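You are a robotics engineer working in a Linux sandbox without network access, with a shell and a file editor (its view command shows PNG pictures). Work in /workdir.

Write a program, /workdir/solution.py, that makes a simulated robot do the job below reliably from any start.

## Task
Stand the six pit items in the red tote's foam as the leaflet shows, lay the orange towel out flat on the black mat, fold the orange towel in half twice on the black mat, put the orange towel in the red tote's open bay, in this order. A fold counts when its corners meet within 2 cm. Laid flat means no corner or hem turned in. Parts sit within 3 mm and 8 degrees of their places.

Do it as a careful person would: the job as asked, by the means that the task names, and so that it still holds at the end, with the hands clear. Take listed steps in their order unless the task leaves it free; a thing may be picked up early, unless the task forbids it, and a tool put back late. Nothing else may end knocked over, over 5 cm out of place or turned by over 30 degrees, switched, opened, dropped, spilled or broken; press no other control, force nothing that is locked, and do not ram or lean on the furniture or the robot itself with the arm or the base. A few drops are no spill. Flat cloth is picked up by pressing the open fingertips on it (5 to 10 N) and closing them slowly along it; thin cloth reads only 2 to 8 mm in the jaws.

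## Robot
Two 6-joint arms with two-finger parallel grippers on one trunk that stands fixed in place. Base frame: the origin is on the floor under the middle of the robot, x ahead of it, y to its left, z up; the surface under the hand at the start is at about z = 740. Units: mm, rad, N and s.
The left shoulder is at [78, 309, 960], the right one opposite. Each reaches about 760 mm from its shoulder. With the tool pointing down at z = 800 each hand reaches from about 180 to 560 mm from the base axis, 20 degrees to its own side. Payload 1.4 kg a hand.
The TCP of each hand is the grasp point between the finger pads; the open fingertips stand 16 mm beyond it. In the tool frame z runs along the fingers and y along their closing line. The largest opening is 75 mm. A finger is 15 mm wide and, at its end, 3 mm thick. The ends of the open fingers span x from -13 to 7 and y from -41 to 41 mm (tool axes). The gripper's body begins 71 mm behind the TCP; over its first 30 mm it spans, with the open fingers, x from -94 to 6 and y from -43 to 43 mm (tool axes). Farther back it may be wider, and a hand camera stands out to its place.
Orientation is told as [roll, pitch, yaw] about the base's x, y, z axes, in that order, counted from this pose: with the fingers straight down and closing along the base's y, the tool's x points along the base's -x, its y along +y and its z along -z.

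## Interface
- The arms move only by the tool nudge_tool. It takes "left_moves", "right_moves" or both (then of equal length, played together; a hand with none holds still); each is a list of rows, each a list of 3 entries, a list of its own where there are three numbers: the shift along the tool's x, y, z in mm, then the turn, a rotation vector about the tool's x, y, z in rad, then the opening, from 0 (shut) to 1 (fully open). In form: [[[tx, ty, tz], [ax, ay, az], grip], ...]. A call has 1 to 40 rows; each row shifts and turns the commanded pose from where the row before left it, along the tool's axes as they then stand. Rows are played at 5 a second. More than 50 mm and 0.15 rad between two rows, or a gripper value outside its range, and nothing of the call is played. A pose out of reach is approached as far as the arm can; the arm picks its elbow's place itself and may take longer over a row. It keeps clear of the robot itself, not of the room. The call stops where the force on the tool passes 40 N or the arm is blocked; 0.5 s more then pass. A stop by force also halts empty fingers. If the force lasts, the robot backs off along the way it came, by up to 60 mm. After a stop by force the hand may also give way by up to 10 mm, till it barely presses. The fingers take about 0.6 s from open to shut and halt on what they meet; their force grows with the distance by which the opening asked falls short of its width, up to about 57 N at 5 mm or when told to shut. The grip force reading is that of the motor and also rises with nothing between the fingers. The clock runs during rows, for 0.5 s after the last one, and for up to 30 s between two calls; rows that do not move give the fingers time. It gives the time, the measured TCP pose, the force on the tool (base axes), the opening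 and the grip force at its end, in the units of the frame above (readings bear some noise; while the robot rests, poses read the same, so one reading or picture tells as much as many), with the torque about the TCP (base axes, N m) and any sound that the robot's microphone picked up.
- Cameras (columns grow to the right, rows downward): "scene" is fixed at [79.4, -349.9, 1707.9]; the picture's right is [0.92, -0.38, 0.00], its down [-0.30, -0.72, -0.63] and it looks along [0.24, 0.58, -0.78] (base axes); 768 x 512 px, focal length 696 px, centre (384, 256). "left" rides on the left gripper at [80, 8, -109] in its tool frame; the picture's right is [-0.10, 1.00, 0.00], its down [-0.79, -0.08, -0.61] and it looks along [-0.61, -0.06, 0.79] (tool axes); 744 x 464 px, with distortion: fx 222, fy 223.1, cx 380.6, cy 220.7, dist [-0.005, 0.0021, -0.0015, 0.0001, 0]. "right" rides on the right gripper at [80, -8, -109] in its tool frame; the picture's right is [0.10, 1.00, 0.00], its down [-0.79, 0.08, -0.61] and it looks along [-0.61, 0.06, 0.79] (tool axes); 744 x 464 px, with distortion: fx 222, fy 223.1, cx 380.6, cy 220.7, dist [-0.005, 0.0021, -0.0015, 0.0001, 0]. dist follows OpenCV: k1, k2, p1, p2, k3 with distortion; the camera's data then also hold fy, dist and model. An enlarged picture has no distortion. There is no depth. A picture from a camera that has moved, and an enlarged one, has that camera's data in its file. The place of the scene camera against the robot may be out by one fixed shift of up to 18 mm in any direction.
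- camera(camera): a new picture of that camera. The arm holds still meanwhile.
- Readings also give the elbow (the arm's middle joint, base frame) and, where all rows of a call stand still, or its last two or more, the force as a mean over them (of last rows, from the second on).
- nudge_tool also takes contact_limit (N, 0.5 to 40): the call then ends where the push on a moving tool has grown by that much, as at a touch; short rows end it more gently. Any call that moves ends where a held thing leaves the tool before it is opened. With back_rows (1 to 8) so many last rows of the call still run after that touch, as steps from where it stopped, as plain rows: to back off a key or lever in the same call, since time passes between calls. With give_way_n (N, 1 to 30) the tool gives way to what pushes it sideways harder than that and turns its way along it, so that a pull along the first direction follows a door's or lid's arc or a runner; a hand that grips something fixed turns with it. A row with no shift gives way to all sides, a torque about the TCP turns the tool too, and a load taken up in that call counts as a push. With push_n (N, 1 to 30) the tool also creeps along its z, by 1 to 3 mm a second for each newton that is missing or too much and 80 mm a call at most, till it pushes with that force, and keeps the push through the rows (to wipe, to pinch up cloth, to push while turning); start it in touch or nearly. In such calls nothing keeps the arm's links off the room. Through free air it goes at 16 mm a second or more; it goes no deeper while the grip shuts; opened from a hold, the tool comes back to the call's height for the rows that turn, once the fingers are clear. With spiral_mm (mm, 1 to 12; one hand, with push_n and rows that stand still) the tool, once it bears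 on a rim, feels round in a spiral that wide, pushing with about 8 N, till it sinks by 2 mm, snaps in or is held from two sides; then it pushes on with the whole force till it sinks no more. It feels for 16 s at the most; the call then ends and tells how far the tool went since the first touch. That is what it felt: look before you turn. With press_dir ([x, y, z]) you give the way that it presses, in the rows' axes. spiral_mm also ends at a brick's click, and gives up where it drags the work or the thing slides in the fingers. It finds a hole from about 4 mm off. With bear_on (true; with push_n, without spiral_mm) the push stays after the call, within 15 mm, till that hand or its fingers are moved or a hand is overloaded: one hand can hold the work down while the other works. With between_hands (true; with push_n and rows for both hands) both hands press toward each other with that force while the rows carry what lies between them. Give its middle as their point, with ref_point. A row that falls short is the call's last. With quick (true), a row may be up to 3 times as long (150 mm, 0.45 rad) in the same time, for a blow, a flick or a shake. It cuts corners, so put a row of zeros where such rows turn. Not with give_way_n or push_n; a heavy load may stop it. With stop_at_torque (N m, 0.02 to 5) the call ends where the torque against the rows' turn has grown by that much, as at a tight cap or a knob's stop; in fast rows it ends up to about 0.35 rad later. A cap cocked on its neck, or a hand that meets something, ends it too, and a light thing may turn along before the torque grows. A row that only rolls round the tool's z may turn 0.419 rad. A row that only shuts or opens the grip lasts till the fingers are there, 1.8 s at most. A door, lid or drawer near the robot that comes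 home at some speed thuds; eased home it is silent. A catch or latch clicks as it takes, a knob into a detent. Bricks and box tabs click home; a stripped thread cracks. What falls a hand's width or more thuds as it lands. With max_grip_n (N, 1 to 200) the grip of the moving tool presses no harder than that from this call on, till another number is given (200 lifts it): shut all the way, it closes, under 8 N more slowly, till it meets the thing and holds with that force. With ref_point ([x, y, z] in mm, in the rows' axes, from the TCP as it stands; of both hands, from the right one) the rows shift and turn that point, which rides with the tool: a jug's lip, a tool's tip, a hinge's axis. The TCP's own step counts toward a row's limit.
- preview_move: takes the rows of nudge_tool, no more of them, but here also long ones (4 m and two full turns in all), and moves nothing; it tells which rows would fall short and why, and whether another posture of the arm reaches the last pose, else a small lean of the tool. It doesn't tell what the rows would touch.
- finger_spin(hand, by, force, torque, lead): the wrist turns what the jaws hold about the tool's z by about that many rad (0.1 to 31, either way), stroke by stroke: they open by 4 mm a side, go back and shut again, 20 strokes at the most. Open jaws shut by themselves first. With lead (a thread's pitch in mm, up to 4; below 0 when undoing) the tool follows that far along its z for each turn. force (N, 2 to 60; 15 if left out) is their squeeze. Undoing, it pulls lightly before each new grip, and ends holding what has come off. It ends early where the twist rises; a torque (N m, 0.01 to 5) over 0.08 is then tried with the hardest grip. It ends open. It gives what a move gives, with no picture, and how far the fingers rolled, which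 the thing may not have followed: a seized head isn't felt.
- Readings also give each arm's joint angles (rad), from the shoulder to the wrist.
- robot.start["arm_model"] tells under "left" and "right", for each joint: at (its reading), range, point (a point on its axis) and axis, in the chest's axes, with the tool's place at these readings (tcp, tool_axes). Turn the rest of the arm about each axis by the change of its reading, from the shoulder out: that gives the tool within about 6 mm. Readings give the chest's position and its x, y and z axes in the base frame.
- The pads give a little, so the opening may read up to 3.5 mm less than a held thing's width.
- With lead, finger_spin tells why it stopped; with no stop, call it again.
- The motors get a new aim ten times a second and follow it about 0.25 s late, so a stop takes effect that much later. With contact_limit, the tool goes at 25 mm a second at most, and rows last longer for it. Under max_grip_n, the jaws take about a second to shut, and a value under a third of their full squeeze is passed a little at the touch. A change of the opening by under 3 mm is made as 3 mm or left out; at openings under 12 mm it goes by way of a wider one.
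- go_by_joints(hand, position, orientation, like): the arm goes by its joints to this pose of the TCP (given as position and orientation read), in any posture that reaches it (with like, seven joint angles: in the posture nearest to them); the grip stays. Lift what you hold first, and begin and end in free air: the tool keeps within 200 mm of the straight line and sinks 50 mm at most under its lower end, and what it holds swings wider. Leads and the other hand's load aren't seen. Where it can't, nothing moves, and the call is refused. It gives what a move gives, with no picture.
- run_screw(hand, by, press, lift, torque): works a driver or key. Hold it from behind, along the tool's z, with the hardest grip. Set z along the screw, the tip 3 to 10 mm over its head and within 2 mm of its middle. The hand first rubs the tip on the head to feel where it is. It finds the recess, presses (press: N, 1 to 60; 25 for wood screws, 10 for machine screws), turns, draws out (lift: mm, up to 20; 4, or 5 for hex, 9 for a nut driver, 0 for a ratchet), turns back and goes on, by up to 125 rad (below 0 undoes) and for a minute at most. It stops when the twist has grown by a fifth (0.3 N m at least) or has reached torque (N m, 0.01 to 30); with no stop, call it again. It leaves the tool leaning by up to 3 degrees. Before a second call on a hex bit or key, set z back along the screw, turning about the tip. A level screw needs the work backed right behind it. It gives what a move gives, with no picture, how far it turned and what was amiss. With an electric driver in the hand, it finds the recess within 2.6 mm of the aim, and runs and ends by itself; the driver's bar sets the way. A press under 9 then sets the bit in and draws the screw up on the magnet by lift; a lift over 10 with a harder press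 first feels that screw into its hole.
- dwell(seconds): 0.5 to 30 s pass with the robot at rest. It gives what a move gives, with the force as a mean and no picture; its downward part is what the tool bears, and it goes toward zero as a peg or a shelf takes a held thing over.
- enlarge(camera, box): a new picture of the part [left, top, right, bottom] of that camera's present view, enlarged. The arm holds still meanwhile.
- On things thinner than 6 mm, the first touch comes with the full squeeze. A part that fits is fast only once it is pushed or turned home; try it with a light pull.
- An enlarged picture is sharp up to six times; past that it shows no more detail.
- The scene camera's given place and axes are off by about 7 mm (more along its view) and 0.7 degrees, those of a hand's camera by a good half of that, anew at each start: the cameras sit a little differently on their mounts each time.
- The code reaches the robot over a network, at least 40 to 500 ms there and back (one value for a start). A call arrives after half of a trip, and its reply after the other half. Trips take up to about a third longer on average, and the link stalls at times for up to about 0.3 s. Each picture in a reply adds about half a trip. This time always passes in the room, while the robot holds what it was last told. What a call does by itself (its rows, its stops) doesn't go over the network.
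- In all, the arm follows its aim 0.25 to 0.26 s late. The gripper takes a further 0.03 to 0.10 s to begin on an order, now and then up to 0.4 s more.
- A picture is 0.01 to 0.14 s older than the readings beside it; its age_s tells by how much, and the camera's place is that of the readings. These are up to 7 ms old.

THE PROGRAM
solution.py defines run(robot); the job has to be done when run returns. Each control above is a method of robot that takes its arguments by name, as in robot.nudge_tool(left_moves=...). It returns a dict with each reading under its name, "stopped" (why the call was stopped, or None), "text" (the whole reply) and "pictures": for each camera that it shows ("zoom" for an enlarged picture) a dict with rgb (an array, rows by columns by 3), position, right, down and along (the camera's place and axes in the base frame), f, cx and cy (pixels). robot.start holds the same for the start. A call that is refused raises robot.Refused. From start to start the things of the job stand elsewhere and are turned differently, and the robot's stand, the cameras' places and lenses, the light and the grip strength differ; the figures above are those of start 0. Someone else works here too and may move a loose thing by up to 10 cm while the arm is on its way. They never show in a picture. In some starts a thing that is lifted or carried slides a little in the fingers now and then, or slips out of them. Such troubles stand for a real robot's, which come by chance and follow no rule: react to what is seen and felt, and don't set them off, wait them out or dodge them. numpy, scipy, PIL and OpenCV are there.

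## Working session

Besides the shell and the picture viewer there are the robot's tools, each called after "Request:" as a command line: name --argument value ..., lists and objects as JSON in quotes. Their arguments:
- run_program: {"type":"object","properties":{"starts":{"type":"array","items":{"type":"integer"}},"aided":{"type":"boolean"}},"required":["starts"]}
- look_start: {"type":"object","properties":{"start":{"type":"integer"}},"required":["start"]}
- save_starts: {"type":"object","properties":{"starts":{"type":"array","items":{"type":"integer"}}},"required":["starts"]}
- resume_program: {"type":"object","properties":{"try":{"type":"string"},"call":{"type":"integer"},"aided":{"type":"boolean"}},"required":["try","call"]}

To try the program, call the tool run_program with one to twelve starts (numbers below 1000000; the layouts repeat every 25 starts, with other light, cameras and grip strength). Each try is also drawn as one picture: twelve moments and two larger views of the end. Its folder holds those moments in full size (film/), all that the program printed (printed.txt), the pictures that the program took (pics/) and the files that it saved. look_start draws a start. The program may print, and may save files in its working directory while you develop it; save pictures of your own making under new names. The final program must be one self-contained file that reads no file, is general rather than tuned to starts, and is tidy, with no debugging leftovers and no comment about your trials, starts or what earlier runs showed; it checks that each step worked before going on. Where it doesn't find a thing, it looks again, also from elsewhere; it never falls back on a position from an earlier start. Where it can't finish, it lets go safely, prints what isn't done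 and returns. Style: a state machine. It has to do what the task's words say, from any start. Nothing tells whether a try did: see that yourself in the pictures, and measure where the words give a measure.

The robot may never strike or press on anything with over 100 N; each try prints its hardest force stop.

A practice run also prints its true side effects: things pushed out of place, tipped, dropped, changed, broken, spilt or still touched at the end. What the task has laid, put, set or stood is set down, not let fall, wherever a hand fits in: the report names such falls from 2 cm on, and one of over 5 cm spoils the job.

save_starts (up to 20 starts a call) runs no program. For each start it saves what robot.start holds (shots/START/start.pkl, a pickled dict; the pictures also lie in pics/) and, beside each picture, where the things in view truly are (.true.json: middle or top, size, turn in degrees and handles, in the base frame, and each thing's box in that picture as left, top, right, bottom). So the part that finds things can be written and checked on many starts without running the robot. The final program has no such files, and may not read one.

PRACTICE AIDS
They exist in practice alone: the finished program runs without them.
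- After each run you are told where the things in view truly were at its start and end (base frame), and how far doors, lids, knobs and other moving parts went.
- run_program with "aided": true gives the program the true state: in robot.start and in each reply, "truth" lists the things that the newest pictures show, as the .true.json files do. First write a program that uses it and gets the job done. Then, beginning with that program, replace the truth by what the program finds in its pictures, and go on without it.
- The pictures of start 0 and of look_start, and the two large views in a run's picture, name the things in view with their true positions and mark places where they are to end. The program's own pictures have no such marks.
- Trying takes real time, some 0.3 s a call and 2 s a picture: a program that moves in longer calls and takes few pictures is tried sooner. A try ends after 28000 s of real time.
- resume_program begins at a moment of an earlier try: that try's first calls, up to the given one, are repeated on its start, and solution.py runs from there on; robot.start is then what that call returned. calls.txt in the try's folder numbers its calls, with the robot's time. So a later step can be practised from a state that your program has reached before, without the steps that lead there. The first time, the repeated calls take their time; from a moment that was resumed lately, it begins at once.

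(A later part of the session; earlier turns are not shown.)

```bash
cd /workdir; cat src/50_towel.py src/55_folding.py src/90_main.py
```

```text
# ---------------------------------------------------------------- laying the towel flat

HEM = 30.0
DEPTHS = {SHORT_SIDE: LONG_SIDE, LONG_SIDE: SHORT_SIDE, DIAGONAL: 250.0}      # how far the towel extends from such a line
BRISK = 110
FOR_PINCHING = np.array([(-155, -230), (165, 260)])      # lower and upper bounds of a part of the table
FOR_CLOTH = np.array([(-245, -255), (210, 300)])


def astray(places, bounds):
    return (length(places[..., :2] - np.clip(places[..., :2], *bounds)) / 12) ** 2


@dataclass
class Edge:
    """A line on the table, or many: its middle, and the heading across it that leads away from the robot."""
    middle: np.ndarray
    away: float

    @classmethod
    def grid(cls, xs, ys, degrees):
        x, y, away = choices(xs, ys, np.radians(degrees))
        return cls(np.column_stack([x, y]), away)

    def __getitem__(self, index):
        return Edge(self.middle[index], self.away[index])

    @property
    def along(self):
        """Heading from the right hand's end to the left one's."""
        return self.away + np.pi / 2

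    def mark(self, hand, span, ahead=0.0, z=0.0):
        beside = SIDE[hand] * span / 2 * bearing(self.along)
        return at_height(self.middle + beside + np.asarray(ahead)[..., None] * bearing(self.away), z)

    def marks(self, span, *steps):
        """Each hand's marks for steps given as distance beyond the line, and height."""
        return {hand: np.array([self.mark(hand, span, *step) for step in steps]) for hand in HANDS}


class Spreader:
    """States that lay the towel flat. However it is held, a corner hangs lowest, and that lies free once the towel is
    drawn over the mat. So round by round the hands get from the heap to one corner, to two, and to those of an edge.
    Taken by the free corners of an edge, the towel is laid out toward the robot."""

    def __init__(self, rig, cloth, then):
        self.rig, self.cloth, self.then = rig, cloth, then
        self.edge = self.width = self.spread = self.corners = self.held = None
        self.kept, self.let_go = {}, []
        self.rounds = self.repeats = 0
        self.chance = np.random.default_rng(0)
        self.turned_back = self.done = False

    def burden(self, ways):
        """How hard it is for the hands to go these ways, and how near the hem hangs to other things at their start."""
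        ends = [way[0] for way in ways.values()]
        room = self.rig.distance(at_height(np.linspace(ends[0], ends[-1], 9), 45.0), ("table", "towel", "rim", "foam")).min(0)
        return sum(self.cloth.strain(hand, way).max(0) for hand, way in ways.items()) + (np.maximum(28 - room, 0) / 15) ** 2

    def begin(self):
        """Chooses which edge of the flat towel faces the robot, and where."""
        plans = []
        for away, width, depth in ((0, LONG_SIDE, SHORT_SIDE), (90, SHORT_SIDE, LONG_SIDE)):
            lines = Edge.grid(np.arange(-40.0, 11, 5), np.arange(-40.0, 41, 5), [away])
            edges = Edge(lines.middle - (depth / 2 + 15) * bearing(lines.away), lines.away)
            costs = (self.burden(edges.marks(width - 2 * HEM, (depth + 35, depth), (HEM, 0))) + depth / 200
                     + sum((off_mat(ends).max(0) / 8) ** 2 for ends in edges.marks(width, (0, 0), (depth, 0)).values())
                     + length(lines.middle) / 30)
            plans.append((costs.min(), edges[costs.argmin()], width))
        _, self.edge, self.width = min(plans, key=lambda plan: plan[0])
        return self.inspect

    def inspect(self):
        self.spread = self.cloth.survey(np.zeros(2))
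        slack = min(2 * self.repeats, 6)
        self.done = not self.kept and self.spread.is_neat(0, slack) and off_mat(self.spread.rim).max() < 15 + slack
        if self.done or self.rounds >= 40:
            return self.then if self.done else None
        self.rounds += 1
        return self.choose

    def choose(self):
        """Two corners if they are worth it, or else one to hang the towel from."""
        rig, spread = self.rig, self.spread
        grasps = self.grasps([corner for corner in spread.corners
                              if all(length(corner.place - kept.place) > 70 for kept in self.kept.values())])
        grasps += [(0.0, hand, corner, rig.joints(hand)) for hand, corner in self.kept.items()]
        grasps = grasps or self.grasps([Corner(place, heading(spread.rim.mean(0) - place), 2.3, 15.0, 9.0)
                                        for place in spread.rim[::60]])
        if not grasps:
            raise StepFailed("no hand reaches the towel")
        _, hand, corner, _ = min(grasps, key=lambda grasp: grasp[0] + self.risk(grasp[2]) + 2 * self.was_held(grasp[2]))
        plans = [(3 + 5 * spread.area / (LONG_SIDE * SHORT_SIDE) + self.risk(corner), self.trail, {hand: corner})]
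        leftward = unit(rig.root("left") - rig.root("right"))[:2]
        for (cost, hand, left, q), (more, other, right, other_q) in itertools.product(grasps, repeat=2):
            line = left.place - right.place
            if (hand, other) == HANDS and length(line) > 70 and unit(line) @ leftward > -0.35:
                plans.append((cost + more + self.pair_cost(left, right) + 0.03 * max(50 - rig.arms_apart(hand, q, other_q), 0),
                              self.take_pair, {hand: left, other: right}))
        _, state, self.corners = min(plans, key=lambda plan: plan[0])
        return state

    def grasps(self, corners):
        """The cost, hand, corner and posture of each pinch that can be made."""
        pinches = [(*self.cloth.pinch_pose(hand, corner), hand, corner) for hand in HANDS for corner in corners]
        return [(cost / 2, hand, corner, self.rig.solve(hand, goal @ FROM_TIPS)[0])
                for goal, cost, hand, corner in pinches if cost < NEVER]

    def risk(self, corner):
        return 3 * min(corner.doubt, 1) + 0.1 * corner.doubt + self.chance.uniform(0, 0.3 + self.rounds / 20)

    def was_held(self, corner):
        return any(length(corner.place - place) < 45 for place in self.let_go)

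    def extents(self, left, right):
        """How far the towel lies beyond the line through two corners, and how far on the robot's side of it."""
        beyond = (self.spread.rim - left.place) @ axes(heading(right.place - left.place))[1]
        return beyond.max(), -beyond.min()

    def pair_cost(self, left, right):
        """How unlike the wanted edge two corners are. It is a free hem, and shares one corner with any other line."""
        beyond, before = self.extents(left, right)
        again = self.was_held(left) + self.was_held(right)
        if self.held == self.width:
            history = (0, 1.5, 1.5 * self.turned_back + 0.7 * self.repeats)[again] + 2 * (before > beyond)
        else:
            history = (3 * bool(self.held), 0, 4)[again]
        return (self.risk(left) + self.risk(right) + min(beyond / 50, before / 50, 2) + history
                + abs(length(left.place - right.place) - self.width) / 200)

    def free_hands(self):
        """Lets go of a kept corner that is not among the chosen ones."""
        for hand, corner in self.kept.items():
            if self.corners.get(hand) is not corner:
                self.cloth.release(hand)
        self.kept = {}

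    def trail(self):
        """Hangs the towel from a corner and draws it out to its length, with an end in the reach of each hand."""
        rig, cloth = self.rig, self.cloth
        (hand, corner), = self.corners.items()
        self.free_hands()
        rig.rest(OTHER[hand])
        if not rig.holds(hand):
            cloth.pinch(hand, corner)
        steps = (-60, 470), (220, 200), (370, 25)
        lines = Edge.grid(np.arange(-120.0, 121, 20), np.arange(-200.0, 201, 20), np.arange(0, 360, 12))
        ways, ends = ({hand: lines.marks(0, *marks)[hand]} for marks in (steps, [(-10, 0), (380, 0)]))
        costs = (self.burden(ways) + astray(1.2 * ends[hand], FOR_PINCHING).max(0) + cloth.jostle(ways).max(0)
                 + np.min([cloth.strain(each, ends[hand][0]) + cloth.strain(OTHER[each], ends[hand][1]) for each in HANDS], 0))
        self.held, self.repeats = None, 0
        return self.lay_down({hand: ways[hand][:, costs.argmin()]})

    def take_pair(self):
        """Pinched cloth stays face up, so the held hem lands flat only with the towel on the side where it lay."""
        left, right = self.corners.values()
        self.free_hands()
        kept = any(map(self.rig.holds, HANDS))
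        self.cloth.pinch_edge(self.corners)
        span = self.cloth.stretch()
        held = min(DEPTHS, key=lambda line: abs(line - 2.5 * HEM - span))
        self.held, self.repeats = held, (self.repeats + 1) * (held == self.held)
        beyond, before = self.extents(left, right)
        clean = (held == self.width and not kept and max(left.doubt, right.doubt) < 1.5 and before < 35
                 and length(left.place - right.place) > self.width - 70)
        self.turned_back = not clean and (kept or beyond > before)
        return self.lay_out if clean else self.draw_out

    def draw_out(self):
        """Lays the towel down away from the robot, so that the corners that hang lowest come to lie in reach."""
        cloth, span = self.cloth, self.cloth.span() - 10
        sure = [hand for hand in HANDS if self.corners[hand].doubt < 1]
        drawn = DEPTHS[self.held] - 25 - 45 * self.turned_back + 25 * (len(sure) < 2)
        steps = (-60, drawn + 65), (0.4 * drawn, 0.55 * drawn), (drawn, 25)
        lines = Edge.grid(np.arange(-180.0, 61, 15), np.arange(-225.0, 151, 15), np.arange(-45, 121, 15))
        ways, hem = lines.marks(span, *steps), lines.marks(130 if self.held == DIAGONAL else span + 70, (0, 0))
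        turn = wrap(lines.along - heading(self.rig.root("left") - self.rig.root("right")))
        costs = (self.burden(ways) + cloth.jostle(ways).max(0) + length(lines.middle - 0.85 * self.edge.middle) / 200 + (turn / 1.2) ** 4
                 + sum(astray(ways[hand][-1], FOR_PINCHING) + astray(hem[hand][0], FOR_CLOTH) for hand in HANDS))
        if self.held == self.width or not sure:
            sequels = {(): {hand: hem[hand][0] for hand in HANDS}}
        else:
            sequels = {(hand,): {hand: ways[hand][-1], OTHER[hand]: hem[hand][0]} for hand in sure}
        totals = {keepers: costs + cloth.jostle(places) / 3 + sum(3 * self.corners[hand].doubt for hand in keepers)
                  + sum(cloth.strain(hand, place) + astray(place, FOR_PINCHING) for hand, place in places.items())
                  for keepers, places in sequels.items()}
        keepers = min(totals, key=lambda keepers: totals[keepers].min())
        return self.lay_down({hand: way[:, totals[keepers].argmin()] for hand, way in ways.items()}, keepers)

    def lay_out(self):
        """The far hem has to land beyond its place: cloth that is pushed rolls under."""
        depth = DEPTHS[self.width]
        steps = (depth + 35, depth - 15), (depth - 100, depth - 145), (HEM - 10, 22)
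        return self.lay_down(self.edge.marks(self.cloth.span() - 8, *steps))

    def lay_down(self, ways, keepers=()):
        """Lays the towel along the ways and lets go, but for a corner that is needed again."""
        cloth = self.cloth
        cloth.lay(ways, BRISK)
        places = {hand: cloth.tips(hand)[:2] + cloth.flap(hand) for hand in ways}
        self.let_go = list(places.values())
        self.kept = {hand: replace(self.corners[hand], place=places[hand], doubt=self.corners[hand].doubt + 0.2) for hand in keepers}
        cloth.release(*set(ways) - set(keepers))
        return self.inspect

    def recover(self):
        """Lowers what the hands hold onto the middle of the mat, or else where they are."""
        rig, cloth = self.rig, self.cloth
        self.held, self.kept, self.let_go = None, {}, []
        rig.blocks.pop("towel", None)
        holders = [hand for hand in HANDS if rig.holds(hand)]
        try:
            for hand in set(HANDS) - set(holders):
                rig.let_go(hand)
                rig.rest(hand)
            for hand in holders:
                cloth.take_hold(hand, rig.tool(hand) @ inverse(FROM_TIPS))
            top = max((cloth.tips(hand)[2] for hand in holders), default=0)
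            if top > 70:
                beside = unit(rig.root("left") - rig.root("right")) * min(cloth.span() / 2, 110)
                cloth.sweep({hand: at_height(SIDE[hand] * beside, np.array([top, 45])) for hand in holders})
        finally:
            for hand in holders:
                rig.let_go(hand)
        return self.inspect
# ---------------------------------------------------------------- folding the towel and stowing it

LAY_UNDER = ((-75, 305), (55, 165), (140, 85), (110, 95))
BRING_BACK = ((130, 45, 75), (25, 15, 48), (15, 0, 24))
HEM_PINCH = np.array([22.0, -45.0])
HEM_LANDING = np.array([-42.0, -45.0])
ARC = ((15, 50, 0), (60, 110, 0), (130, 145, -0.2), (200, 125, -0.4))
LAND = ((90, 30, 55), (25, 0, 33))
PINCH_TILT, LANDING_TILT = 0.175, -0.44
ROLL_OUT = ((1, 0, 12), (3, 0, 24), (6, 0, 36), (12, 0, 45), (22, 2, 45), (32, 10, 45), (35, 30, 45), (30, 65, 45))
BACK_OUT = ((3, 3, 18), (6, 6, 26), (9, 9, 34), (12, 12, 42), (0, 14, 42), (-12, 22, 42), (-20, 50, 42), (-20, 80, 42))
RIDGE_OPENING, RIDGE_TILT, SCOOP_TILT = 55.0, 0.78, 1.05


class Folder:
    """States that fold the flat towel twice and put it in the bay. For the first fold it is lifted by its near hem,
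    the far hem is laid down under it, and the held corners are brought back onto that. For the second, one end is
    pinched against a finger that stands on the mat, and carried over."""

    def __init__(self, rig):
        self.rig, self.cloth = rig, ClothHands(rig)
        self.spreader = Spreader(rig, self.cloth, self.take_hem)
        self.begin = self.spreader.begin
        self.spread = self.place = self.toward = self.line = self.hand = self.grip = self.mate = None
        self.folds = 0
        self.done = False

    def undone(self):
        steps = ["lay the towel flat", "fold the towel", "fold the towel again", "put the towel in the bay"]
        return steps[self.spreader.done + self.folds + self.done:]

    @property
    def layers(self):
        return 2 ** self.folds

    def take_hem(self):
        spread, self.folds = self.spreader.spread, 0
        self.cloth.pinch_edge({hand: spread.corner_near(spread.box_corner(0.0, -1, SIDE[hand]), 40) for hand in HANDS})
        return self.lay_under

    def lay_under(self):
        """Lays the lower half down away from the robot, as well in line with the bay as the hands reach."""
        span = LONG_SIDE - sum(abs(self.cloth.flap(hand)[1]) for hand in HANDS) - 4
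        lines = Edge.grid(np.arange(-150.0, -39, 5), np.arange(-25.0, 26, 5), [0])
        costs = (self.spreader.burden(lines.marks(span, *LAY_UNDER, (0, 0))) + length(lines.middle) / 150
                 + sum((off_mat(lines.mark(hand, LONG_SIDE + 20)) / 12) ** 2 for hand in HANDS))
        self.line = lines[costs.argmin()]
        self.cloth.lay(self.line.marks(span, *LAY_UNDER))
        return self.bring_back

    def bring_back(self):
        """Brings the held corners down on the lower ones, which are looked at anew on the way."""
        rig, cloth = self.rig, self.cloth
        mates = {hand: self.line.mark(hand, LONG_SIDE)[:2] for hand in HANDS}
        for within, short, z in BRING_BACK:
            for hand in HANDS:
                seen = [corner.place for corner in Spread([rig.look(hand)]).corners
                        if length(corner.place - mates[hand]) < within and np.cos(corner.inward + SIDE[hand] * np.pi / 4) > 0.8]
                mates[hand] = min(seen, key=lambda place: place[0], default=mates[hand])
            last = cloth.sweep({hand: [at_height(mates[hand] - cloth.flap(hand) + [short, 0], z)] for hand in HANDS}, speed=12)
        for hand in HANDS:
            rig.settle(hand, last[hand] @ FROM_TIPS, within=3, tries=1)
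        cloth.release(*HANDS)
        self.place, self.folds = sum(mates.values()) / 2 + [SHORT_SIDE / 4, 0], 1
        return self.check_folds

    def check_folds(self):
        """A fold whose corners do not meet has a larger outline than it should."""
        self.spread = self.cloth.survey(self.place, self.layers)
        self.place, self.toward, _ = self.spread.box(np.pi / 2)
        if not self.spread.is_neat(self.folds):
            self.folds = 0
            raise StepFailed("the corners of the fold do not meet")
        return self.take_ridge if self.folds == 2 else self.take_end

    def choose_hand(self, frames, opening):
        """The hand for which the way through the frames is easier; the other one is put to rest."""
        grips = {hand: self.cloth.choose_grip(hand, np.array(frames), opening) for hand in HANDS}
        self.hand = min(HANDS, key=lambda hand: grips[hand][1])
        self.grip = grips[self.hand][0]
        self.rig.rest(OTHER[self.hand])
        self.cloth.hover(self.hand, frames[0] @ self.grip, opening)
        return self.hand

    def seen_corner(self, place, within):
        return Spread([self.rig.look(self.hand)], self.layers).corner_near(place, within).place

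    def take_end(self):
        corner, self.mate = (self.spread.corner_near(self.spread.box_corner(self.toward, end, 1), 40).place for end in (-1, 1))
        places = at_height([corner, self.mate] + np.array([HEM_PINCH, HEM_LANDING]) @ axes(self.toward), np.array([0, 35]))
        frames = tilted(places, self.toward, [PINCH_TILT, LANDING_TILT])
        hand = self.choose_hand(frames, PINCH_OPENING)
        goal = shifted(frames[0] @ self.grip, at_height(self.seen_corner(corner, 25) - corner, 0.0))
        if not self.cloth.pinch_at(hand, goal):
            raise StepFailed("the fingers did not get the towel's end")
        return self.carry_over

    def carry_over(self):
        """Brings the held end down on the other one, which is looked at anew on the way, and lets it roll out."""
        rig, cloth, hand = self.rig, self.cloth, self.hand
        ahead, z, tilt = np.transpose(ARC)
        places = at_height(cloth.tips(hand)[:2] + ahead[:, None] * bearing(self.toward), z)
        cloth.steer({hand: tilted(places, self.toward, tilt) @ self.grip})
        for within, short, z in LAND:
            self.mate = self.seen_corner(self.mate, within)
            place = at_height(self.mate + (HEM_LANDING - [short, 0]) @ axes(self.toward), z)
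            last = cloth.steer({hand: [tilted(place, self.toward, LANDING_TILT) @ self.grip]}, speed=12)
        rig.settle(hand, last[hand] @ FROM_TIPS, within=2, tries=2)
        cloth.slip_off({hand: self.toward}, ROLL_OUT)
        self.place, self.folds = self.mate - [95, 65] @ axes(self.toward), 2
        return self.check_folds

    def way_to_bay(self):
        """Frames that draw the package by its ridge over the rim and to the far end of the bay."""
        bay = self.rig.calibration.tote @ flat_pose(*BAY_MIDDLE, np.pi / 2)
        return bay @ tilted([(240, 0, 40), (180, 0, 62), (60, 0, 62), (-30, 0, 50), (-72, 0, 30), (-72, 0, 16)], 0.0, RIDGE_TILT)

    def ridge_frame(self):
        """Where the open fingertips are when the lower one lies under the bulge of the second fold."""
        ahead, beside = axes(self.toward) @ (self.spread.rim - self.place).T
        ridge = np.percentile(ahead[abs(beside) < 25], 25)
        ahead, z = RIDGE_OPENING / 2 * bearing(SCOOP_TILT) + [ridge, 0]
        return tilted(at_height(self.place + ahead * bearing(self.toward), z), self.toward, SCOOP_TILT)

    def take_ridge(self):
        """Slides one finger along the mat up to the ridge and closes the other down on it."""
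        rig, cloth = self.rig, self.cloth
        hand = self.choose_hand([self.ridge_frame(), *self.way_to_bay()[1::2]], RIDGE_OPENING)
        self.spread = self.spread.confirmed_by(rig.look(hand))
        goal, back = self.ridge_frame() @ self.grip, at_height(-22 * bearing(self.toward), 0.0)
        cloth.poise(hand, shifted(goal, back), RIDGE_OPENING)
        rig.lower(hand, shifted(goal @ FROM_TIPS, back - 3 * UP))
        rig.shift(hand, -1.5 * back, speed=6)
        openings = np.linspace(RIDGE_OPENING, 0, 10)[[*range(1, 10), -1, -1]]
        to_lower_finger = -np.sign(goal[2, 1]) * goal[:3, 1] @ rig.calibration.base[:3, :3]
        rig.play({hand: shifted(rig.aim[hand], (RIDGE_OPENING - openings)[:, None] / 2 * to_lower_finger)}, {hand: openings})
        rig.shift(hand, back + 40 * UP, speed=12)
        cloth.take_hold(hand, goal)
        return self.draw_into_bay

    def draw_into_bay(self):
        self.cloth.steer({self.hand: self.way_to_bay()[:2] @ self.grip})
        self.rig.look(self.hand)
        frames = self.way_to_bay()
        self.cloth.steer({self.hand: frames[2:] @ self.grip})
        toward = heading(frames[-1, :3, 0])
        self.cloth.slip_off({self.hand: toward}, BACK_OUT)
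        self.place = frames[-1, :2, 3] + 75 * bearing(toward)
        return self.check_bay

    def check_bay(self):
        rig = self.rig
        rig.blocks.pop("towel", None)
        self.spread = self.cloth.survey(self.place, self.layers)
        rim = carry(inverse(rig.calibration.tote), at_height(self.spread.rim, 0.0))[:, :2]
        if (abs(rim - BAY_MIDDLE) > BAY_HALF + 5).any():
            raise StepFailed("the towel is not all in the bay")
        self.done = True
        return None

    def recover(self):
        state = self.spreader.recover()
        return self.check_folds if self.folds else state
# ---------------------------------------------------------------- the state machine

class Settler:
    """States that find the mat and the tote and calibrate the hands' cameras."""

    def __init__(self, rig):
        self.rig = rig
        self.done = False

    def undone(self):
        return [] if self.done else ["find the mat and the tote"]

    def begin(self):
        rig = self.rig
        if not rig.calibrate([rig.snapshot(camera) for camera in ("scene",) + HANDS]):
            raise StepFailed("no picture shows the mat and the tote")
        return self.look_at_fingers

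    def look_at_fingers(self):
        rig = self.rig
        for hand in HANDS:
            tips = np.vstack([finger_points(rig.width(hand), side)[:24] for side in (1, -1)])
            rig.calibration.see_fingers(rig.look(hand, carry(rig.tool(hand), tips)), rig.width(hand))
        self.done = True
        return None

    def recover(self):
        """Raises the hands a little, for another view."""
        rig = self.rig
        rig.play({hand: between(rig.aim[hand], shifted(rig.aim[hand], 40 * UP), 20) for hand in HANDS})
        return self.begin


def run_states(machine, patience):
    """Steps through a machine's states; after a failed step it goes on with the machine's recovery."""
    state = machine.begin
    while state is not None and patience > 0:
        try:
            state = state()
        except StepFailed as failure:
            print(f"Setback: {failure}.")
            state, patience = machine.recover, patience - 1


def free_hands(rig):
    for hand in HANDS if rig.calibration is not None else ():
        try:
            rig.let_go(hand)
        except StepFailed as failure:
            print(f"Setback: {failure}.")


def run(robot):
    rig = Rig(robot)
    machines = [(Settler(rig), 4), (Packer(rig), 30), (Folder(rig), 20)]
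    for machine, patience in machines:
        run_states(machine, patience)
        if machine.undone():
            free_hands(rig)
            break
    undone = [step for machine, _ in machines for step in machine.undone()]
    print("Not done: " + "; ".join(undone) + "." if undone else "The pit kit is packed.")
```

```bash
cd /workdir/dev; cat harness.py ttrace.py full.py tw.py e13.py e15.py build.py ed.py off.py; cat T V; head -20 e_.py
```

```text
import sys, os, time, pickle, traceback, io
class Spy:
    def __init__(s, robot):
        s.r = robot; s.start = robot.start; s.Refused = robot.Refused; s.n = 0; s.truth = {}; s.t0=time.time(); s.rig=None
        s.upd(robot.start); s.log=open('log.txt','w',buffering=1)
    def upd(s, r):
        for t in r.get('truth') or []: s.truth[t['name']] = t
    def __getattr__(s, name):
        def f(**k):
            t = time.time(); r = getattr(s.r, name)(**k); s.n += 1; s.upd(r)
            o = f'  [{s.n}] {name} '
            for h in ('left','right'):
                if h+'_moves' in k and name=='nudge_tool':
                    o += f"{h[0]}x{len(k[h+'_moves'])} p{r[h+'_position']} F{r[h+'_wrist_force']} w{r[h+'_gripper_width']} g{r[h+'_grip_force']} "
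            o += ' '.join(f'{a}={b}' for a, b in k.items() if not a.endswith('_moves'))
            extra=[l for l in r['text'].split('\n') if not l.startswith(('left_','right_','time_s','chest','taken','enlarged','head pan')) and 'joints allow' not in l]
            s.log.write(o + f" t={r.get('time_s')} real={time.time()-t:.1f} {r['stopped'] or ''} {extra or ''}\n")
            return r
        return f
SPY=None
def dbg(*a): SPY.log.write(' '.join(str(np.round(x,2) if isinstance(x,(np.ndarray,float)) else x) for x in a)+'\n')
def keep(name,obj): pickle.dump(obj,open(name+'.pkl','wb'))
def picdump(p): return dict(camera=p.camera,rgb=p.rgb.astype(np.uint8),focal=p.focal,centre=p.centre,dist=p.dist,frame=p.frame,hidden=p.hidden,locked=p.locked)
def wtruth(name):
    if name not in SPY.truth or 'black mat' not in SPY.truth: return None
    m=SPY.truth['black mat']; W=inverse(flat_pose(m['top'][0],m['top'][1],np.radians(m['yaw']+90),742.)); t=SPY.truth[name]
    if 'own_corners' in t: return carry(W,np.array(t['own_corners'])).round(), t['lies_open']
    return carry(W,np.array([t['centre']]))[0].round(1), t['yaw']-m['yaw']-90, t['tilt']
_see=Calibration.see_station
def _see2(self,p,*a,**k):
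    f=_see(self,p,*a,**k)
    if SPY and SPY.n: dbg(f'     fix {p.camera} {f.matched} {f.share:.2f} d',np.degrees(f.change[:3]).round(1),f.change[3:6].round(1),'sd',np.sqrt(np.diag(f.cov))[3:6].round(1),'tote',self['tote'].round(2))
    return f
Calibration.see_station=_see2
_reg=Rig.register
def _reg2(self,p,*a,**k):
    _reg(self,p,*a,**k)
    d=picdump(p); d['covered']=cv2.imencode('.png',p.covered)[1]; d['truth']=dict(SPY.truth); d['base']=self.calibration.base
    d['tools']={h:self.tool(h) for h in HANDS}; d['widths']={h:self.width(h) for h in HANDS}; d['tote']=self.calibration.tote
    d['rgb']=cv2.imencode('.png',d['rgb'])[1]; d['hidden']=cv2.imencode('.png',d['hidden'])[1]
    keep(f'p{SPY.n:03d}_{p.camera}',d)
    return p
Rig.register=_reg2
_init=Rig.__init__
def _init2(self,robot): _init(self,robot); SPY.rig=self
Rig.__init__=_init2
def harness(fn):
    def run(robot):
        global SPY
        np.set_printoptions(suppress=True,linewidth=200)
        SPY = Spy(robot); out=sys.stdout; sys.stdout=SPY.log
        try: fn(SPY)
        except Exception: SPY.log.write(traceback.format_exc()); out.write(traceback.format_exc()[-200:])
        sys.stdout=out; [print(l.strip()[:150]) for l in open('log.txt') if l.startswith(('Setback','Not done','The pit'))]; print('real %.0f s'%(time.time()-SPY.t0))
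    return run
LIMIT=2700; VERB=0
def tw(tag=''):
    r=wtruth('orange towel')
    if r is None: return
    c,o=r; dbg('TOWEL',tag,c.astype(int).tolist(),o); return c
def film(rig,tag='',cam='scene'):
    if 'orange towel' not in SPY.truth: return
    p=rig.look(cam); return tw(tag)
def _wrapc(cls,n,after=None,before=None):
    f=getattr(cls,n)
    def g(self,*a,**k):
        if before: before(self,*a,**k)
        r=f(self,*a,**k)
        if after: after(self,r,*a,**k)
        return r
    setattr(cls,n,g)
def _cs(c):
    r=wtruth('orange towel'); return f'({c.place[0]:.0f},{c.place[1]:.0f} {c.doubt:.1f}{"T" if r and length(r[0][:,:2]-c.place).min()<11 else ""})'
_wrapc(Spread,'__init__',lambda s,r,*a,**k:VERB and (dbg('  SPREAD area %.2f open %d'%(s.area/112000,s.open_ended.sum()),*map(_cs,s.corners)),tw()))
_wrapc(ClothHands,'take_hold',before=lambda s,h,T:dbg('  PINCH',h,T[:2,3].round(),'closing',np.degrees(heading(T[:3,1])).round(),'lean',np.degrees(np.arcsin(-T[2,0])).round(),'width',s.rig.width(h),'tips',s.tips(h).round(),'true',*_near(T[:2,3])))
_wrapc(ClothHands,'stretch',lambda s,r,*a,**k:(dbg('  SPAN',r),film(s.rig,'stretched')))
def gap(tag):
    if 'orange towel' not in SPY.truth: return
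    c=wtruth('orange towel')[0]; c=c[np.lexsort((c[:,2],(c[:,1]-c[:,1].min())//200))]; g=max(length(a[:2]-b[:2]) for a in c for b in c)
    dbg('   GAP',tag,*([int(g),(c[1:]-c[0]).astype(int).tolist()] if g<150 else ['pairs',(c[1::2]-c[::2]).astype(int).tolist()]),'at',c[0])
_wrapc(ClothHands,'steer',lambda s,r,ways,*a,**k:(VERB or max(length(r[h][:3,3]-s.tips(h)) for h in ways)>25) and dbg('  steered',*[f'{h[0]} {r[h][:3,3].round()} {s.tips(h).round()} bend {np.degrees(length(s.bend[h].ravel())):.0f} w{s.rig.width(h)}' for h in ways]))
_wrapc(ClothHands,'survey',lambda s,r,*a,**k:(dbg('  BOX %.2f'%(r.area/112000),*[np.round(x) for x in r.box(np.pi/2)[::2]],*map(_cs,r.corners)),tw(),gap('survey') if len(a)>1 else 0))
def _near(p):
    r=wtruth('orange towel')
    return [] if r is None else [(c-at_height(p,0.)).round().astype(int).tolist() for c in r[0] if length(c[:2]-p)<110]
_wrapc(Spread,'corner_near',lambda s,r,*a:dbg('  corner',r.place.round(),'true-seen',*_near(r.place)))
_wrapc(Spread,'is_neat',lambda s,r,f,*a:dbg('  NEAT',f,r,'cut',[int(length(s.rim-s.box_corner(0.,*e)).min()) for e in itertools.product((-1,1),repeat=2)]))
_wrapc(ClothHands,'lay',lambda s,r,ways,*a:dbg('  LAY',*[f'{h[0]} {w[0].round()} {w[-1].round()} at {s.tips(h).round()}' for h,w in ways.items()]))
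def _rs(machine,patience):
    state=machine.begin
    while state is not None and patience>0 and time.time()-SPY.t0<LIMIT:
        it=getattr(machine,'item',None)
        dbg('STATE',state.__name__,it.name if it else '',wtruth(it.name) if it else '','call',SPY.n,'real %.0f'%(time.time()-SPY.t0))
        try: state=state()
        except StepFailed as failure:
            print(f"Setback: {failure}."); state,patience=machine.recover,patience-1
run_states=_rs
def _trace(cls):
    for n,f in list(vars(cls).items()):
        if n in('begin','choose','search','hover','pick','carry_over','insert','set_down','release','draw_tote_out','finish','slide_tote_back','recover','put_aside'):
            def g(self,f=f,n=n):
                it=getattr(self,'item',None); dbg('STATE',n,it.name if it else '',wtruth(it.name) if it else ''); return f(self)
            setattr(cls,n,g)
_plan=Packer.plan
def _plan2(self,*a):
    t=time.time(); tr=_plan(self,*a); T=tr.start@tr.grasp; E=tr.end@tr.grasp
    dbg('PLAN',self.item.name,tr.hand,'lean',np.degrees(np.arcsin(-T[2,0])),np.degrees(np.arcsin(-E[2,0])),'w',tr.width,tr.into_pocket,tr.start[:3,3],tr.start[2,:3],'->',tr.end[:3,3],tr.end[2,:3],time.time()-t); return tr
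Packer.plan=_plan2
_fi=fit_item
def fit_item(p,it,F,cov):
    G,fit=_fi(p,it,F,cov)
    who=sys._getframe(1).f_code.co_name
    if who!='find_item': dbg('    ',who,it.name,fit.matched,fit.share,np.degrees(fit.change[:3]),fit.change[3:],'mid',carry(G,np.array([[0,0,it.height/2]]))[0],'tilt',np.degrees(np.arccos(min(1,G[2,2]))),wtruth(it.name))
    return G,fit
_fd=find_item
def find_item(p,it,tote,tipped=False,expected=None):
    c,F=_fd(p,it,tote,tipped,expected)
    if tipped: dbg('     find',it.name,c,*(() if F is None else (carry(F,np.array([[0,0,it.height/2]]))[0],F[2,:3])),wtruth(it.name))
    return c,F
_run=run
@harness
def run(robot):
    _run(robot)
def prep(robot):
    rig=Rig(robot); rig.filled=set(ITEMS)
    run_states(Settler(rig),2)
    P=Packer(rig)
    for it in ITEMS.values(): P.note(it,P.pocket(it))
    for h in HANDS: rig.look(h)
    for it in ITEMS.values(): P.note(it,P.pocket(it))
    return rig
def peek(rig,tag): rig.snapshot('scene'); return tw(tag)
def holding(robot):
    rig=prep(robot); F=Folder(rig); S=F.spreader; S.begin(); C=F.cloth
    for h in HANDS:
        if 1<rig.width(h)<25: rig.opening[h]=0; C.take_hold(h,rig.tool(h)@inverse(FROM_TIPS))
    return rig,F,S,C
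def shake(rig,offs,n,hands=HANDS):
    offs=np.vstack([np.tile(offs,(n,1)),np.zeros((2,3))]); R=rig.calibration.base[:3,:3]
    r=rig.play({h:shifted(rig.aim[h],(offs*[1,SIDE[h],1])@R) for h in hands},quick=True)
    peek(rig,f'just {r}'); rig.call('dwell',seconds=1.5); peek(rig,f'after {offs[:4].tolist()} w {[rig.width(h) for h in hands]}')
_play=Rig.play
def play2(s,aims,openings=None,**o):
    if o.get('max_grip_n')==200 and SPLIT:
        (h,way),=aims.items(); op=openings[h]; C=ClothHands(s); a=int(np.argmax(op<52))-1; b=int(np.argmax(op<=0))+1
        for i,j in ((0,a-3),(a-3,a+1),(a+1,b),(b,len(way))):
            r=_play(s,{h:way[i:j]},{h:op[i:j]},**o)
            dbg('    press',C.tips(h).round(1),'F',s.readings[h+'_wrist_force'],'T',s.readings[h+'_torque'],'dq',((solve_joints(h,s.aim[h])[0]-s.joints(h))*1000).round())
        return r
    return _play(s,aims,openings,**o)
Rig.play=play2
SPLIT=1; VERB=0
_wrapc(ClothHands,'sweep',lambda s,r,*a,**k:(s.rig.snapshot('scene'),tw(f'{s.tips("left").round()} {s.tips("right").round()} bend {np.degrees(s.bend["left"]).round()}')))
@harness
def run(robot):
    NEAT_CUT[0]=45
    F=Folder(prep(robot)); run_states(F,1); print(F.undone())
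@harness
def run(robot):
    F=Folder(prep(robot)); F.spreader.then=None; run_states(F,2); print(F.undone())
LIMIT=1100
import glob,sys,symtable,builtins,ast,re
parts=[open(f).read().rstrip()+'\n' for f in sorted(glob.glob('/workdir/src/*.py'))]
code='\n\n'.join(parts)
open('/workdir/dev/lib.py','w').write(code)
def check(code):
    top=symtable.symtable(code,'s','exec')
    known={s.get_name() for s in top.get_symbols() if s.is_assigned() or s.is_imported() or s.is_namespace()}|set(dir(builtins))
    def walk(t):
        for s in t.get_symbols():
            if s.is_referenced() and (s.is_global() or t is top) and s.get_name() not in known|{'self'}: print('UNDEFINED',s.get_name(),'in',t.get_name())
        for c in t.get_children(): walk(c)
    walk(top)
    tree=ast.parse(code)
    defined=set(re.findall(r'def (\w+)',code))|set(re.findall(r'^    (\w+)(?:, (?:\w+))* ?[:=]',code,re.M))
    for n in ast.walk(tree):
        if isinstance(n,ast.Attribute) and isinstance(n.ctx,ast.Store): defined.add(n.attr)
    for n in ast.walk(tree):
        if isinstance(n,ast.Attribute) and n.attr not in defined:
            v=n.value; nm=v.id if isinstance(v,ast.Name) else v.attr if isinstance(v,ast.Attribute) else None
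            if nm in('self','rig','picture','calibration','item','transfer','cloth'): print('NO ATTR',nm,n.attr,n.lineno)
if len(sys.argv)>1:
    if sys.argv[1]!='final':
        code+='\n\n'+open('/workdir/dev/harness.py').read()+''.join('\n\n'+open(f).read() for f in sys.argv[1:])
    open('/workdir/solution.py','w').write(code)
    compile(code,'solution.py','exec')
check(code)
import glob
class Ed:
    def __init__(s,n): s.f=glob.glob(f'/workdir/src/{n}_*.py')[0] if isinstance(n,int) or n.isdigit() else n; s.s=open(s.f).read()
    def rep(s,a,b):
        assert s.s.count(a)==1,(s.s.count(a),a); s.s=s.s.replace(a,b); return s.save()
    def span(s,a,z,b):
        assert s.s.count(a)==1,(s.s.count(a),a); i=s.s.index(a); j=s.s.index(z,i+1) if z else len(s.s); s.s=s.s[:i]+b+s.s[j:]; return s.save()
    def before(s,a,b): return s.rep(a,b+a)
    def save(s): open(s.f,'w').write(s.s); return s
import pickle,json,glob,time,sys
from lib import *
from mont import mont
np.set_printoptions(suppress=True,linewidth=200)
def wt(T,name):
    m=T['black mat']; W=inverse(flat_pose(m['top'][0],m['top'][1],np.radians(m['yaw']+90),742.)); t=T[name]
    if 'own_corners' in t: return carry(W,np.array(t['own_corners']))
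    c=carry(W,np.array([t['centre']]))[0]; return flat_pose(c[0],c[1],np.radians(t['yaw']-m['yaw']-90),t['foot_top_z'][0]-742)
class FakeRobot:
    Refused=ValueError
    def __init__(s,d): s.start=d
def start(s):
    import os
    fn=f'/tmp/st{s}.pkl'
    d=pickle.load(open(f'/workdir/shots/{s}/start.pkl','rb')); T={}
    for f in glob.glob(f'/workdir/shots/{s}/pics/*.true.json'):
        for t in json.load(open(f))['things']: T[t['name']]=t
    rig=Rig(FakeRobot(d)); pics=[Picture(d['pictures'][c],c) for c in('scene','left','right')]
    if os.path.exists(fn):
        rig.calibration,X=pickle.load(open(fn,'rb'))
        for p,x in zip(pics,X): p.frame,p.hidden,p.locked=x
        return rig,pics,T
    rig.calibrate(pics)
    pickle.dump((rig.calibration,[(p.frame,p.hidden,p.locked) for p in pics]),open(fn,'wb'))
    return rig,pics,T
def loadpic(f):
    d=pickle.load(open(f,'rb'))
    p=Picture(dict(rgb=cv2.imdecode(d['rgb'],1),f=d['focal'][0],fy=d['focal'][1],cx=d['centre'][0]+.5,cy=d['centre'][1]+.5,dist=d['dist'],right=[1,0,0],down=[0,1,0],along=[0,0,1],position=[0,0,0]),d['camera'])
    p.frame=d['frame']; p.hidden=cv2.imdecode(d['hidden'],0); p.locked=d['locked']; p.d=d; p.orange=towel_pixels(p); p.covered=cv2.imdecode(d['covered'],0) if 'covered' in d else cv2.dilate(p.hidden,np.ones((9,9)))
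    add_bleached(p); return p
def bgr(p): return np.ascontiguousarray(p.rgb[...,::-1].astype(np.uint8))
def rig_at(f):
    """offline rig at a saved picture: run/call"""
    run,n=f.split('/'); p=loadpic(glob.glob(f'/workdir/runs/{run}/p{int(n):03d}*.pkl')[0]); d=p.d; r={}
    for h in HANDS:
        T=inverse(d['base'])@d['tools'][h]; q=solve_joints(h,T)[0]
        r[h+'_position']=T[:3,3]; r[h+'_orientation']=Rotation.from_matrix(T[:3,:3]@TOOL_DOWN).as_euler('xyz'); r[h+'_gripper_width']=d['widths'][h]; r[h+'_joint angles']=np.insert(q,2,0)
    rig=Rig(FakeRobot(r)); rig.calibration=Calibration((0,0,0)); rig.calibration.first_stand=d['base']; rig.calibration.move_tote([*d['tote'][:2,3],heading(d['tote'][:,0])])
    return rig,p
def seat_all(rig,names=None):
    P=Packer(rig)
    for n in names or ITEMS: P.note(ITEMS[n],P.pocket(ITEMS[n])); rig.filled.add(n)
    return P
#!/bin/bash
for f in /workdir/runs/$1*/log.txt; do echo "== $f"; grep -v "^ *\[\|fix \|^ *[~^]*$" $f | sed 's/, /,/g;s/\.\([] ]\)/\1/g;s/  */ /g' | awk '$0!=p{print} {p=$0}' | cut -c1-${2:-170}; done
#!/bin/bash
for s in "$@"; do echo "==== $s"; ./T $s 200 | sed -n '/STATE inspect/,$p' | grep -v "STATE inspect\|STATE choose\|^TOWEL\|steered\|PINCH\|corner \[\|NEAT\|LAY" | sed 's/ call.*//;s/STATE //' | tr '\n' ' ' | sed 's/ BOX/\n/g' | sed -E 's/ \(-?[0-9]+,-?[0-9]+ ([3-9]|[0-9][0-9])\.[0-9]\)//g' | awk '$0!=p{print} {p=$0}'| cut -c1-260; done
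from ed import Ed
e=Ed(50)
e.rep("BRISK = 110\n","""BRISK = 110
FOR_PINCHING = np.array([(-155, -230), (165, 260)])      # lower and upper bounds of a part of the table
FOR_CLOTH = np.array([(-245, -255), (210, 300)])


def astray(places, bounds):
    return (length(places[..., :2] - np.clip(places[..., :2], *bounds)) / 12) ** 2
""")
e.span("    def burden(","    def begin",'''    def burden(self, ways):
        """How hard it is for the hands to go these ways, and how near the hem hangs to other things at their start."""
        ends = [way[0] for way in ways.values()]
        room = self.rig.distance(at_height(np.linspace(ends[0], ends[-1], 9), 45.0), ("table", "towel", "rim", "foam")).min(0)
        return sum(self.cloth.strain(hand, way).max(0) for hand, way in ways.items()) + (np.maximum(28 - room, 0) / 15) ** 2

''')
e.span("            costs = length(lines.middle) / 30","            plans.append((costs.min(), edges",'''            costs = (self.burden(edges.marks(width - 2 * HEM, (depth + 35, depth), (HEM, 0))) + depth / 200
                     + sum((off_mat(ends).max(0) / 8) ** 2 for ends in edges.marks(width, (0, 0), (depth, 0)).values())
                     + length(lines.middle) / 30)
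```

```bash
cd /workdir/runs; for d in 075_start*; do awk -v d=$d '/^STATE/{s=$2} /fix (left|right)/{ if(s=="insert"){n++; if($3<60||$4<0.6){b++; l=l" "$3"/"$4}}} END{print d,n,b,l}' $d/log.txt | cut -c1-200; done; cat ../dev/t_seat2.py; grep -n "fix \|STATE" 075_start65/log.txt | sed -n 60,130p | cut -c1-150
```

```text
075_start50 12 6  31/1.00 34/1.00 47/1.00 55/0.98 28/0.97 23/1.00
075_start51 14 7  39/0.91 43/0.93 49/0.96 20/1.00 50/0.94 25/0.93 17/1.00
075_start53 16 9  44/0.98 25/1.00 28/0.97 34/1.00 30/0.88 57/0.98 35/0.97 56/0.98 35/0.97
075_start56 14 7  35/0.90 36/0.69 34/0.69 50/0.50 23/0.96 23/0.85 30/0.97
075_start62 14 5  43/0.98 42/1.00 58/0.98 30/0.94 24/0.83
075_start63 12 6  38/0.88 38/0.76 42/0.75 51/0.57 22/1.00 23/0.88
075_start64 14 7  51/1.00 50/0.94 18/1.00 24/1.00 30/0.97 53/0.98 35/0.97
075_start65 16 8  41/0.98 36/0.95 30/1.00 25/1.00 4/0.06 3/0.08 40/0.83 17/0.94
075_start70 12 5  41/1.00 0/0.00 0/0.00 30/0.97 21/0.95
075_start72 14 8  46/0.90 41/0.95 25/1.00 58/1.00 26/0.90 59/1.00 31/0.97 19/1.00
from off import *
import re,collections
R=collections.defaultdict(list); ims=[]
def feat(p,it):
    seat=p.d['tote']@flat_pose(*it.middle,0,POCKET_FLOOR)
    a,F=match_colour(p,likeness(p,it.hues),it.sunk(),seat,2)
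    fr,fit=fit_item(p,it.sunk(),seat,np.diag(np.square([0.02,0.02,0.02,0.6,0.6,1.5])))
    return a,fit.share,p.shows(p.project(carry(seat,it.sunk().points))).mean()
for lf in sorted(glob.glob('/workdir/runs/*/log.txt')):
    run=lf.split('/')[3]
    if run[:3] not in sys.argv[1:]: continue
    last=None
    for l in open(lf):
        m=re.match(r'\s*\[(\d+)\] enlarge camera=(\w+)',l)
        if m: last=m
        m=re.match(r'\s*check_seat (\w+ \w+ \w+) (\d+) (\S+)',l)
        if m:
            p=loadpic(f'/workdir/runs/{run}/p{int(last[1]):03d}_{last[2]}.pkl')
            for it in ITEMS.values():
                seat=p.d['tote']@flat_pose(*it.middle,0,POCKET_FLOOR)
                if it.name not in p.d['truth']: continue
                pos=length((wt(p.d['truth'],it.name)-seat)[:3,3])<8
                if (it.name==m[1] or not pos and p.shows(p.project(carry(seat,it.sunk().points))).mean()>0.8 and wt(p.d['truth'],it.name)[1,3]>-230):
                    f=feat(p,it); R[it.name,pos].append(f)
                    if it.name[0]=='c' and (len(R[it.name,pos])<7):
                        im=bgr(p)
                        for u in p.project(carry(seat,silhouette(p,it.sunk(),seat)[0])): cv2.circle(im,np.int32(u).tolist(),2,(0,0,255),-1)
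                        cv2.putText(im,f'{pos} {np.round(f,2)}',(5,30),0,1,(0,255,0),2); ims.append(im)
for k in sorted(R):
    a=np.array(R[k]); print(k,len(a),'col',np.percentile(a[:,0],[0,10,50,90,100]).round(2),'share',np.percentile(a[:,1],[0,10,50,90,100]).round(2))
mont(ims,4,'/tmp/m.png',0.4)
170:     fix left 36 0.95 d [ 0. -0.  0.] [ 0.1  0.  -0.1] sd [0.4 0.4 0.4] tote [ -10.   -390.85    0.  ]
178:STATE release blue cleaner bottle (array([-130., -349.,   48.]), 102.0, 1) call 91 real 231
182:     fix left 157 0.99 d [-0.1 -0.  -0. ] [-0.7 -0.   0.3] sd [0.7 0.6 0.5] tote [  -9.66 -390.82    0.  ]
184:     fix left 39 1.00 d [ 0. -0. -0.] [ 0.1 -0.  -0. ] sd [0.7 0.6 0.5] tote [  -9.68 -390.83    0.  ]
186:STATE choose blue cleaner bottle (array([-130., -349.,   48.]), 102.0, 0) call 95 real 239
188:STATE hover yellow oil bottle (array([  11., -197.,   39.]), -159.0, 0) call 95 real 239
192:     fix right 111 1.00 d [-0.2  0.   0.2] [-1.2  1.  -0. ] sd [1.1 0.4 0.4] tote [  -9.75 -390.82    0.  ]
194:     fix right 14 1.00 d [ 0. -0.  0.] [-0.  0. -0.] sd [1.2 0.4 0.5] tote [  -9.75 -390.82    0.  ]
196:STATE pick yellow oil bottle (array([  11., -197.,   39.]), -159.0, 0) call 99 real 251
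206:STATE carry_over yellow oil bottle (array([   6., -202.,   63.]), -159.0, 2) call 108 real 260
209:     fix right 142 0.99 d [-0.4 -0.2 -0.1] [ 0.1 -1.  -1. ] sd [0.4 0.4 0.4] tote [ -10.02 -390.82    0.  ]
211:     fix right 39 0.97 d [-0.  0. -0.] [-0.1 -0.1  0.1] sd [0.4 0.4 0.4] tote [ -10.17 -390.84    0.  ]
215:STATE insert yellow oil bottle (array([-124., -302.,   83.]), -157.0, 1) call 111 real 269
219:     fix right 126 1.00 d [-0.1 -0.1  0. ] [ 0.3 -0.1  0. ] sd [0.3 0.3 0.3] tote [ -10.23 -390.84    0.  ]
221:     fix right 30 1.00 d [-0.  0. -0.] [-0.  -0.1  0. ] sd [0.3 0.3 0.4] tote [ -10.29 -390.84    0.  ]
230:STATE release yellow oil bottle (array([-130., -297.,   51.]), -157.0, 0) call 120 real 279
234:     fix right 158 0.99 d [-0.1 -0.1 -0. ] [-0.3  0.2  0. ] sd [0.4 0.5 0.4] tote [ -10.14 -391.27    0.  ]
236:     fix right 32 1.00 d [ 0. -0. -0.] [-0.1  0.   0. ] sd [0.4 0.4 0.4] tote [ -10.29 -391.21    0.  ]
238:STATE choose yellow oil bottle (array([-130., -298.,   51.]), -157.0, 0) call 124 real 287
240:STATE hover green battery tin (array([ -80., -213.,   17.]), 90.0, 0) call 124 real 287
243:     fix right 103 1.00 d [ 0.  -0.2 -0.1] [ 1.5 -0.7 -0.6] sd [0.7 0.4 0.4] tote [ -10.23 -391.02    0.  ]
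245:     fix right 37 1.00 d [-0. -0. -0.] [0.2 0.1 0. ] sd [0.7 0.4 0.5] tote [ -10.22 -390.91    0.  ]
247:STATE pick green battery tin (array([ -80., -213.,   17.]), 90.0, 0) call 127 real 295
256:STATE carry_over green battery tin (array([ -84., -217.,   42.]), 90.0, 1) call 135 real 304
259:     fix right 67 0.91 d [-0.1 -0.  -0.1] [ 1.3 -0.1  0.2] sd [0.7 0.5 0.6] tote [ -10.28 -390.92    0.  ]
261:     fix right 29 1.00 d [-0.  0. -0.] [ 0.1 -0.1  0.2] sd [0.7 0.4 0.5] tote [ -10.27 -390.92    0.  ]
265:STATE insert green battery tin (array([-121., -470.,   82.]), 90.0, 1) call 138 real 320
269:     fix right 82 0.99 d [-0.1  0.1  0.2] [0.6 0.7 0.1] sd [0.6 0.4 0.5] tote [ -10.25 -390.92    0.  ]
271:     fix right 25 1.00 d [ 0.  0. -0.] [0.1 0.  0.2] sd [0.5 0.3 0.4] tote [ -10.25 -390.92    0.  ]
281:STATE release green battery tin (array([-130., -469.,   29.]), 90.0, 1) call 148 real 337
285:     fix right 98 0.92 d [ 0.1 -0.2 -0.1] [ 0.1  0.1 -0.1] sd [0.6 0.4 0.4] tote [ -10.16 -390.57    0.  ]
287:     fix right 43 0.98 d [-0.  0.  0.] [-0.1 -0.1  0.1] sd [0.6 0.4 0.4] tote [ -10.12 -390.53    0.  ]
289:STATE choose green battery tin (array([-130., -469.,   29.]), 90.0, 0) call 152 real 346
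291:STATE hover clear wheel tube (array([ 119., -201.,   24.]), -54.0, 0) call 152 real 346
294:     fix left 54 0.98 d [-0.5 -0.2 -0.1] [ 0.6 -0.8  1.5] sd [0.7 0.5 0.8] tote [ -10.07 -390.42    0.  ]
296:     fix left 14 1.00 d [-0. -0.  0.] [ 0. -0.  0.] sd [0.7 0.5 0.9] tote [ -10.07 -390.42    0.  ]
298:STATE pick clear wheel tube (array([ 119., -201.,   24.]), -54.0, 0) call 155 real 355
306:STATE carry_over clear wheel tube (array([ 115., -197.,   47.]), -54.0, 2) call 162 real 366
310:     fix left 4 0.06 d [-0.3 -0.4  0. ] [ 1.4 -0.5  1.2] sd [0.8 0.8 0.9] tote [ -10.07 -390.42    0.  ]
312:     fix left 3 0.07 d [-0.  -0.2  0.1] [ 1.2  0.1 -0.1] sd [0.6 0.9 1.1] tote [ -10.07 -390.42    0.  ]
316:STATE insert clear wheel tube (array([-127., -395.,   59.]), -98.0, 1) call 166 real 385
323:     fix left 4 0.06 d [-0.2 -0.4  0.1] [ 2.  -0.3  0.6] sd [0.7 0.7 1. ] tote [ -10.07 -390.42    0.  ]
325:     fix left 3 0.08 d [-0.2 -0.1 -0. ] [ 0.1 -0.5  0.4] sd [0.7 0.8 1. ] tote [ -10.07 -390.42    0.  ]
343:     fix left 66 0.80 d [ 0.2 -0.2  0.1] [0.3 0.6 0. ] sd [1.1 0.9 0.7] tote [ -37.83 -455.4    -0.11]
345:     fix left 40 0.83 d [0. 0. 0.] [0.  0.  0.1] sd [1.1 0.9 0.6] tote [ -37.94 -455.39   -0.11]
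361:STATE recover clear wheel tube (array([-137., -408.,   82.]), -99.0, 1) call 199 real 471
362:STATE put_aside clear wheel tube (array([-137., -408.,   82.]), -99.0, 1) call 199 real 471
364:STATE carry_over clear wheel tube (array([-138., -408.,  102.]), -99.0, 1) call 200 real 473
367:     fix left 79 0.90 d [ 0.3  0.2 -0.3] [-0.6  0.5 -0.5] sd [0.4 0.6 0.6] tote [ -36.69 -455.57   -0.11]
369:     fix left 24 0.92 d [ 0. -0.  0.] [0.  0.1 0. ] sd [0.4 0.5 0.6] tote [ -36.69 -455.57   -0.11]
373:STATE set_down clear wheel tube (array([-111., -198.,   56.]), -84.0, 3) call 203 real 485
377:STATE release clear wheel tube (array([-104., -200.,   24.]), -83.0, 0) call 206 real 490
381:     fix left 93 0.89 d [0.  0.1 0.1] [-0.2  0.1 -0.1] sd [0.4 0.5 0.6] tote [ -36.75 -455.85   -0.11]
382:STATE choose clear wheel tube (array([-104., -200.,   24.]), -83.0, 0) call 209 real 496
384:STATE hover clear wheel tube (array([-104., -200.,   24.]), -83.0, 0) call 209 real 496
388:     fix right 51 0.98 d [ 0. -0.  0.] [-0.   0.2  0.2] sd [0.7 0.6 0.7] tote [ -36.84 -456.16   -0.11]
390:     fix right 23 1.00 d [ 0.  0. -0.] [-0.  0.  0.] sd [0.7 0.6 0.7] tote [ -36.84 -456.16   -0.11]
392:STATE pick clear wheel tube (array([-104., -200.,   24.]), -83.0, 0) call 213 real 506
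402:STATE carry_over clear wheel tube (array([-106., -202.,   41.]), -83.0, 1) call 222 real 519
405:     fix right 146 0.98 d [ 0.1 -0.2  0.1] [ 0.   0.4 -0.6] sd [0.5 0.6 0.5] tote [ -37.26 -460.35   -0.11]
407:     fix right 24 0.92 d [ 0. -0. -0.] [ 0.  0. -0.] sd [0.5 0.6 0.5] tote [ -37.26 -460.35   -0.11]
411:STATE insert clear wheel tube (array([-156., -452.,   89.]), -149.0, 1) call 225 real 532
415:     fix right 119 0.99 d [ 0.1 -0.2 -0. ] [ 0.1 -0.2 -0. ] sd [0.5 0.6 0.3] tote [ -37.22 -460.54   -0.11]
417:     fix right 17 0.94 d [-0. -0.  0.] [0. 0. 0.] sd [0.5 0.6 0.4] tote [ -37.22 -460.54   -0.11]
424:STATE release clear wheel tube (array([-158., -458.,   36.]), -150.0, 0) call 232 real 543
428:     fix right 126 0.99 d [-0.1 -0.1 -0. ] [ 0.2 -0.1 -0.1] sd [0.5 0.6 0.4] tote [ -37.35 -460.82   -0.11]
430:     fix right 16 1.00 d [-0. -0.  0.] [0.1 0.  0. ] sd [0.5 0.6 0.4] tote [ -37.35 -460.82   -0.11]
432:STATE choose clear wheel tube (array([-157., -458.,   36.]), -150.0, 0) call 236 real 549
433:STATE finish clear wheel tube (array([-157., -458.,   36.]), -150.0, 0) call 236 real 549
436:     fix right 152 0.98 d [ 0.  -0.2 -0.3] [ 0.2 -0.1  0. ] sd [0.5 0.5 0.3] tote [ -37.36 -460.7    -0.11]
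438:     fix right 13 0.87 d [-0.  0.  0.] [-0. -0.  0.] sd [0.5 0.5 0.4] tote [ -37.36 -460.7    -0.11]
```

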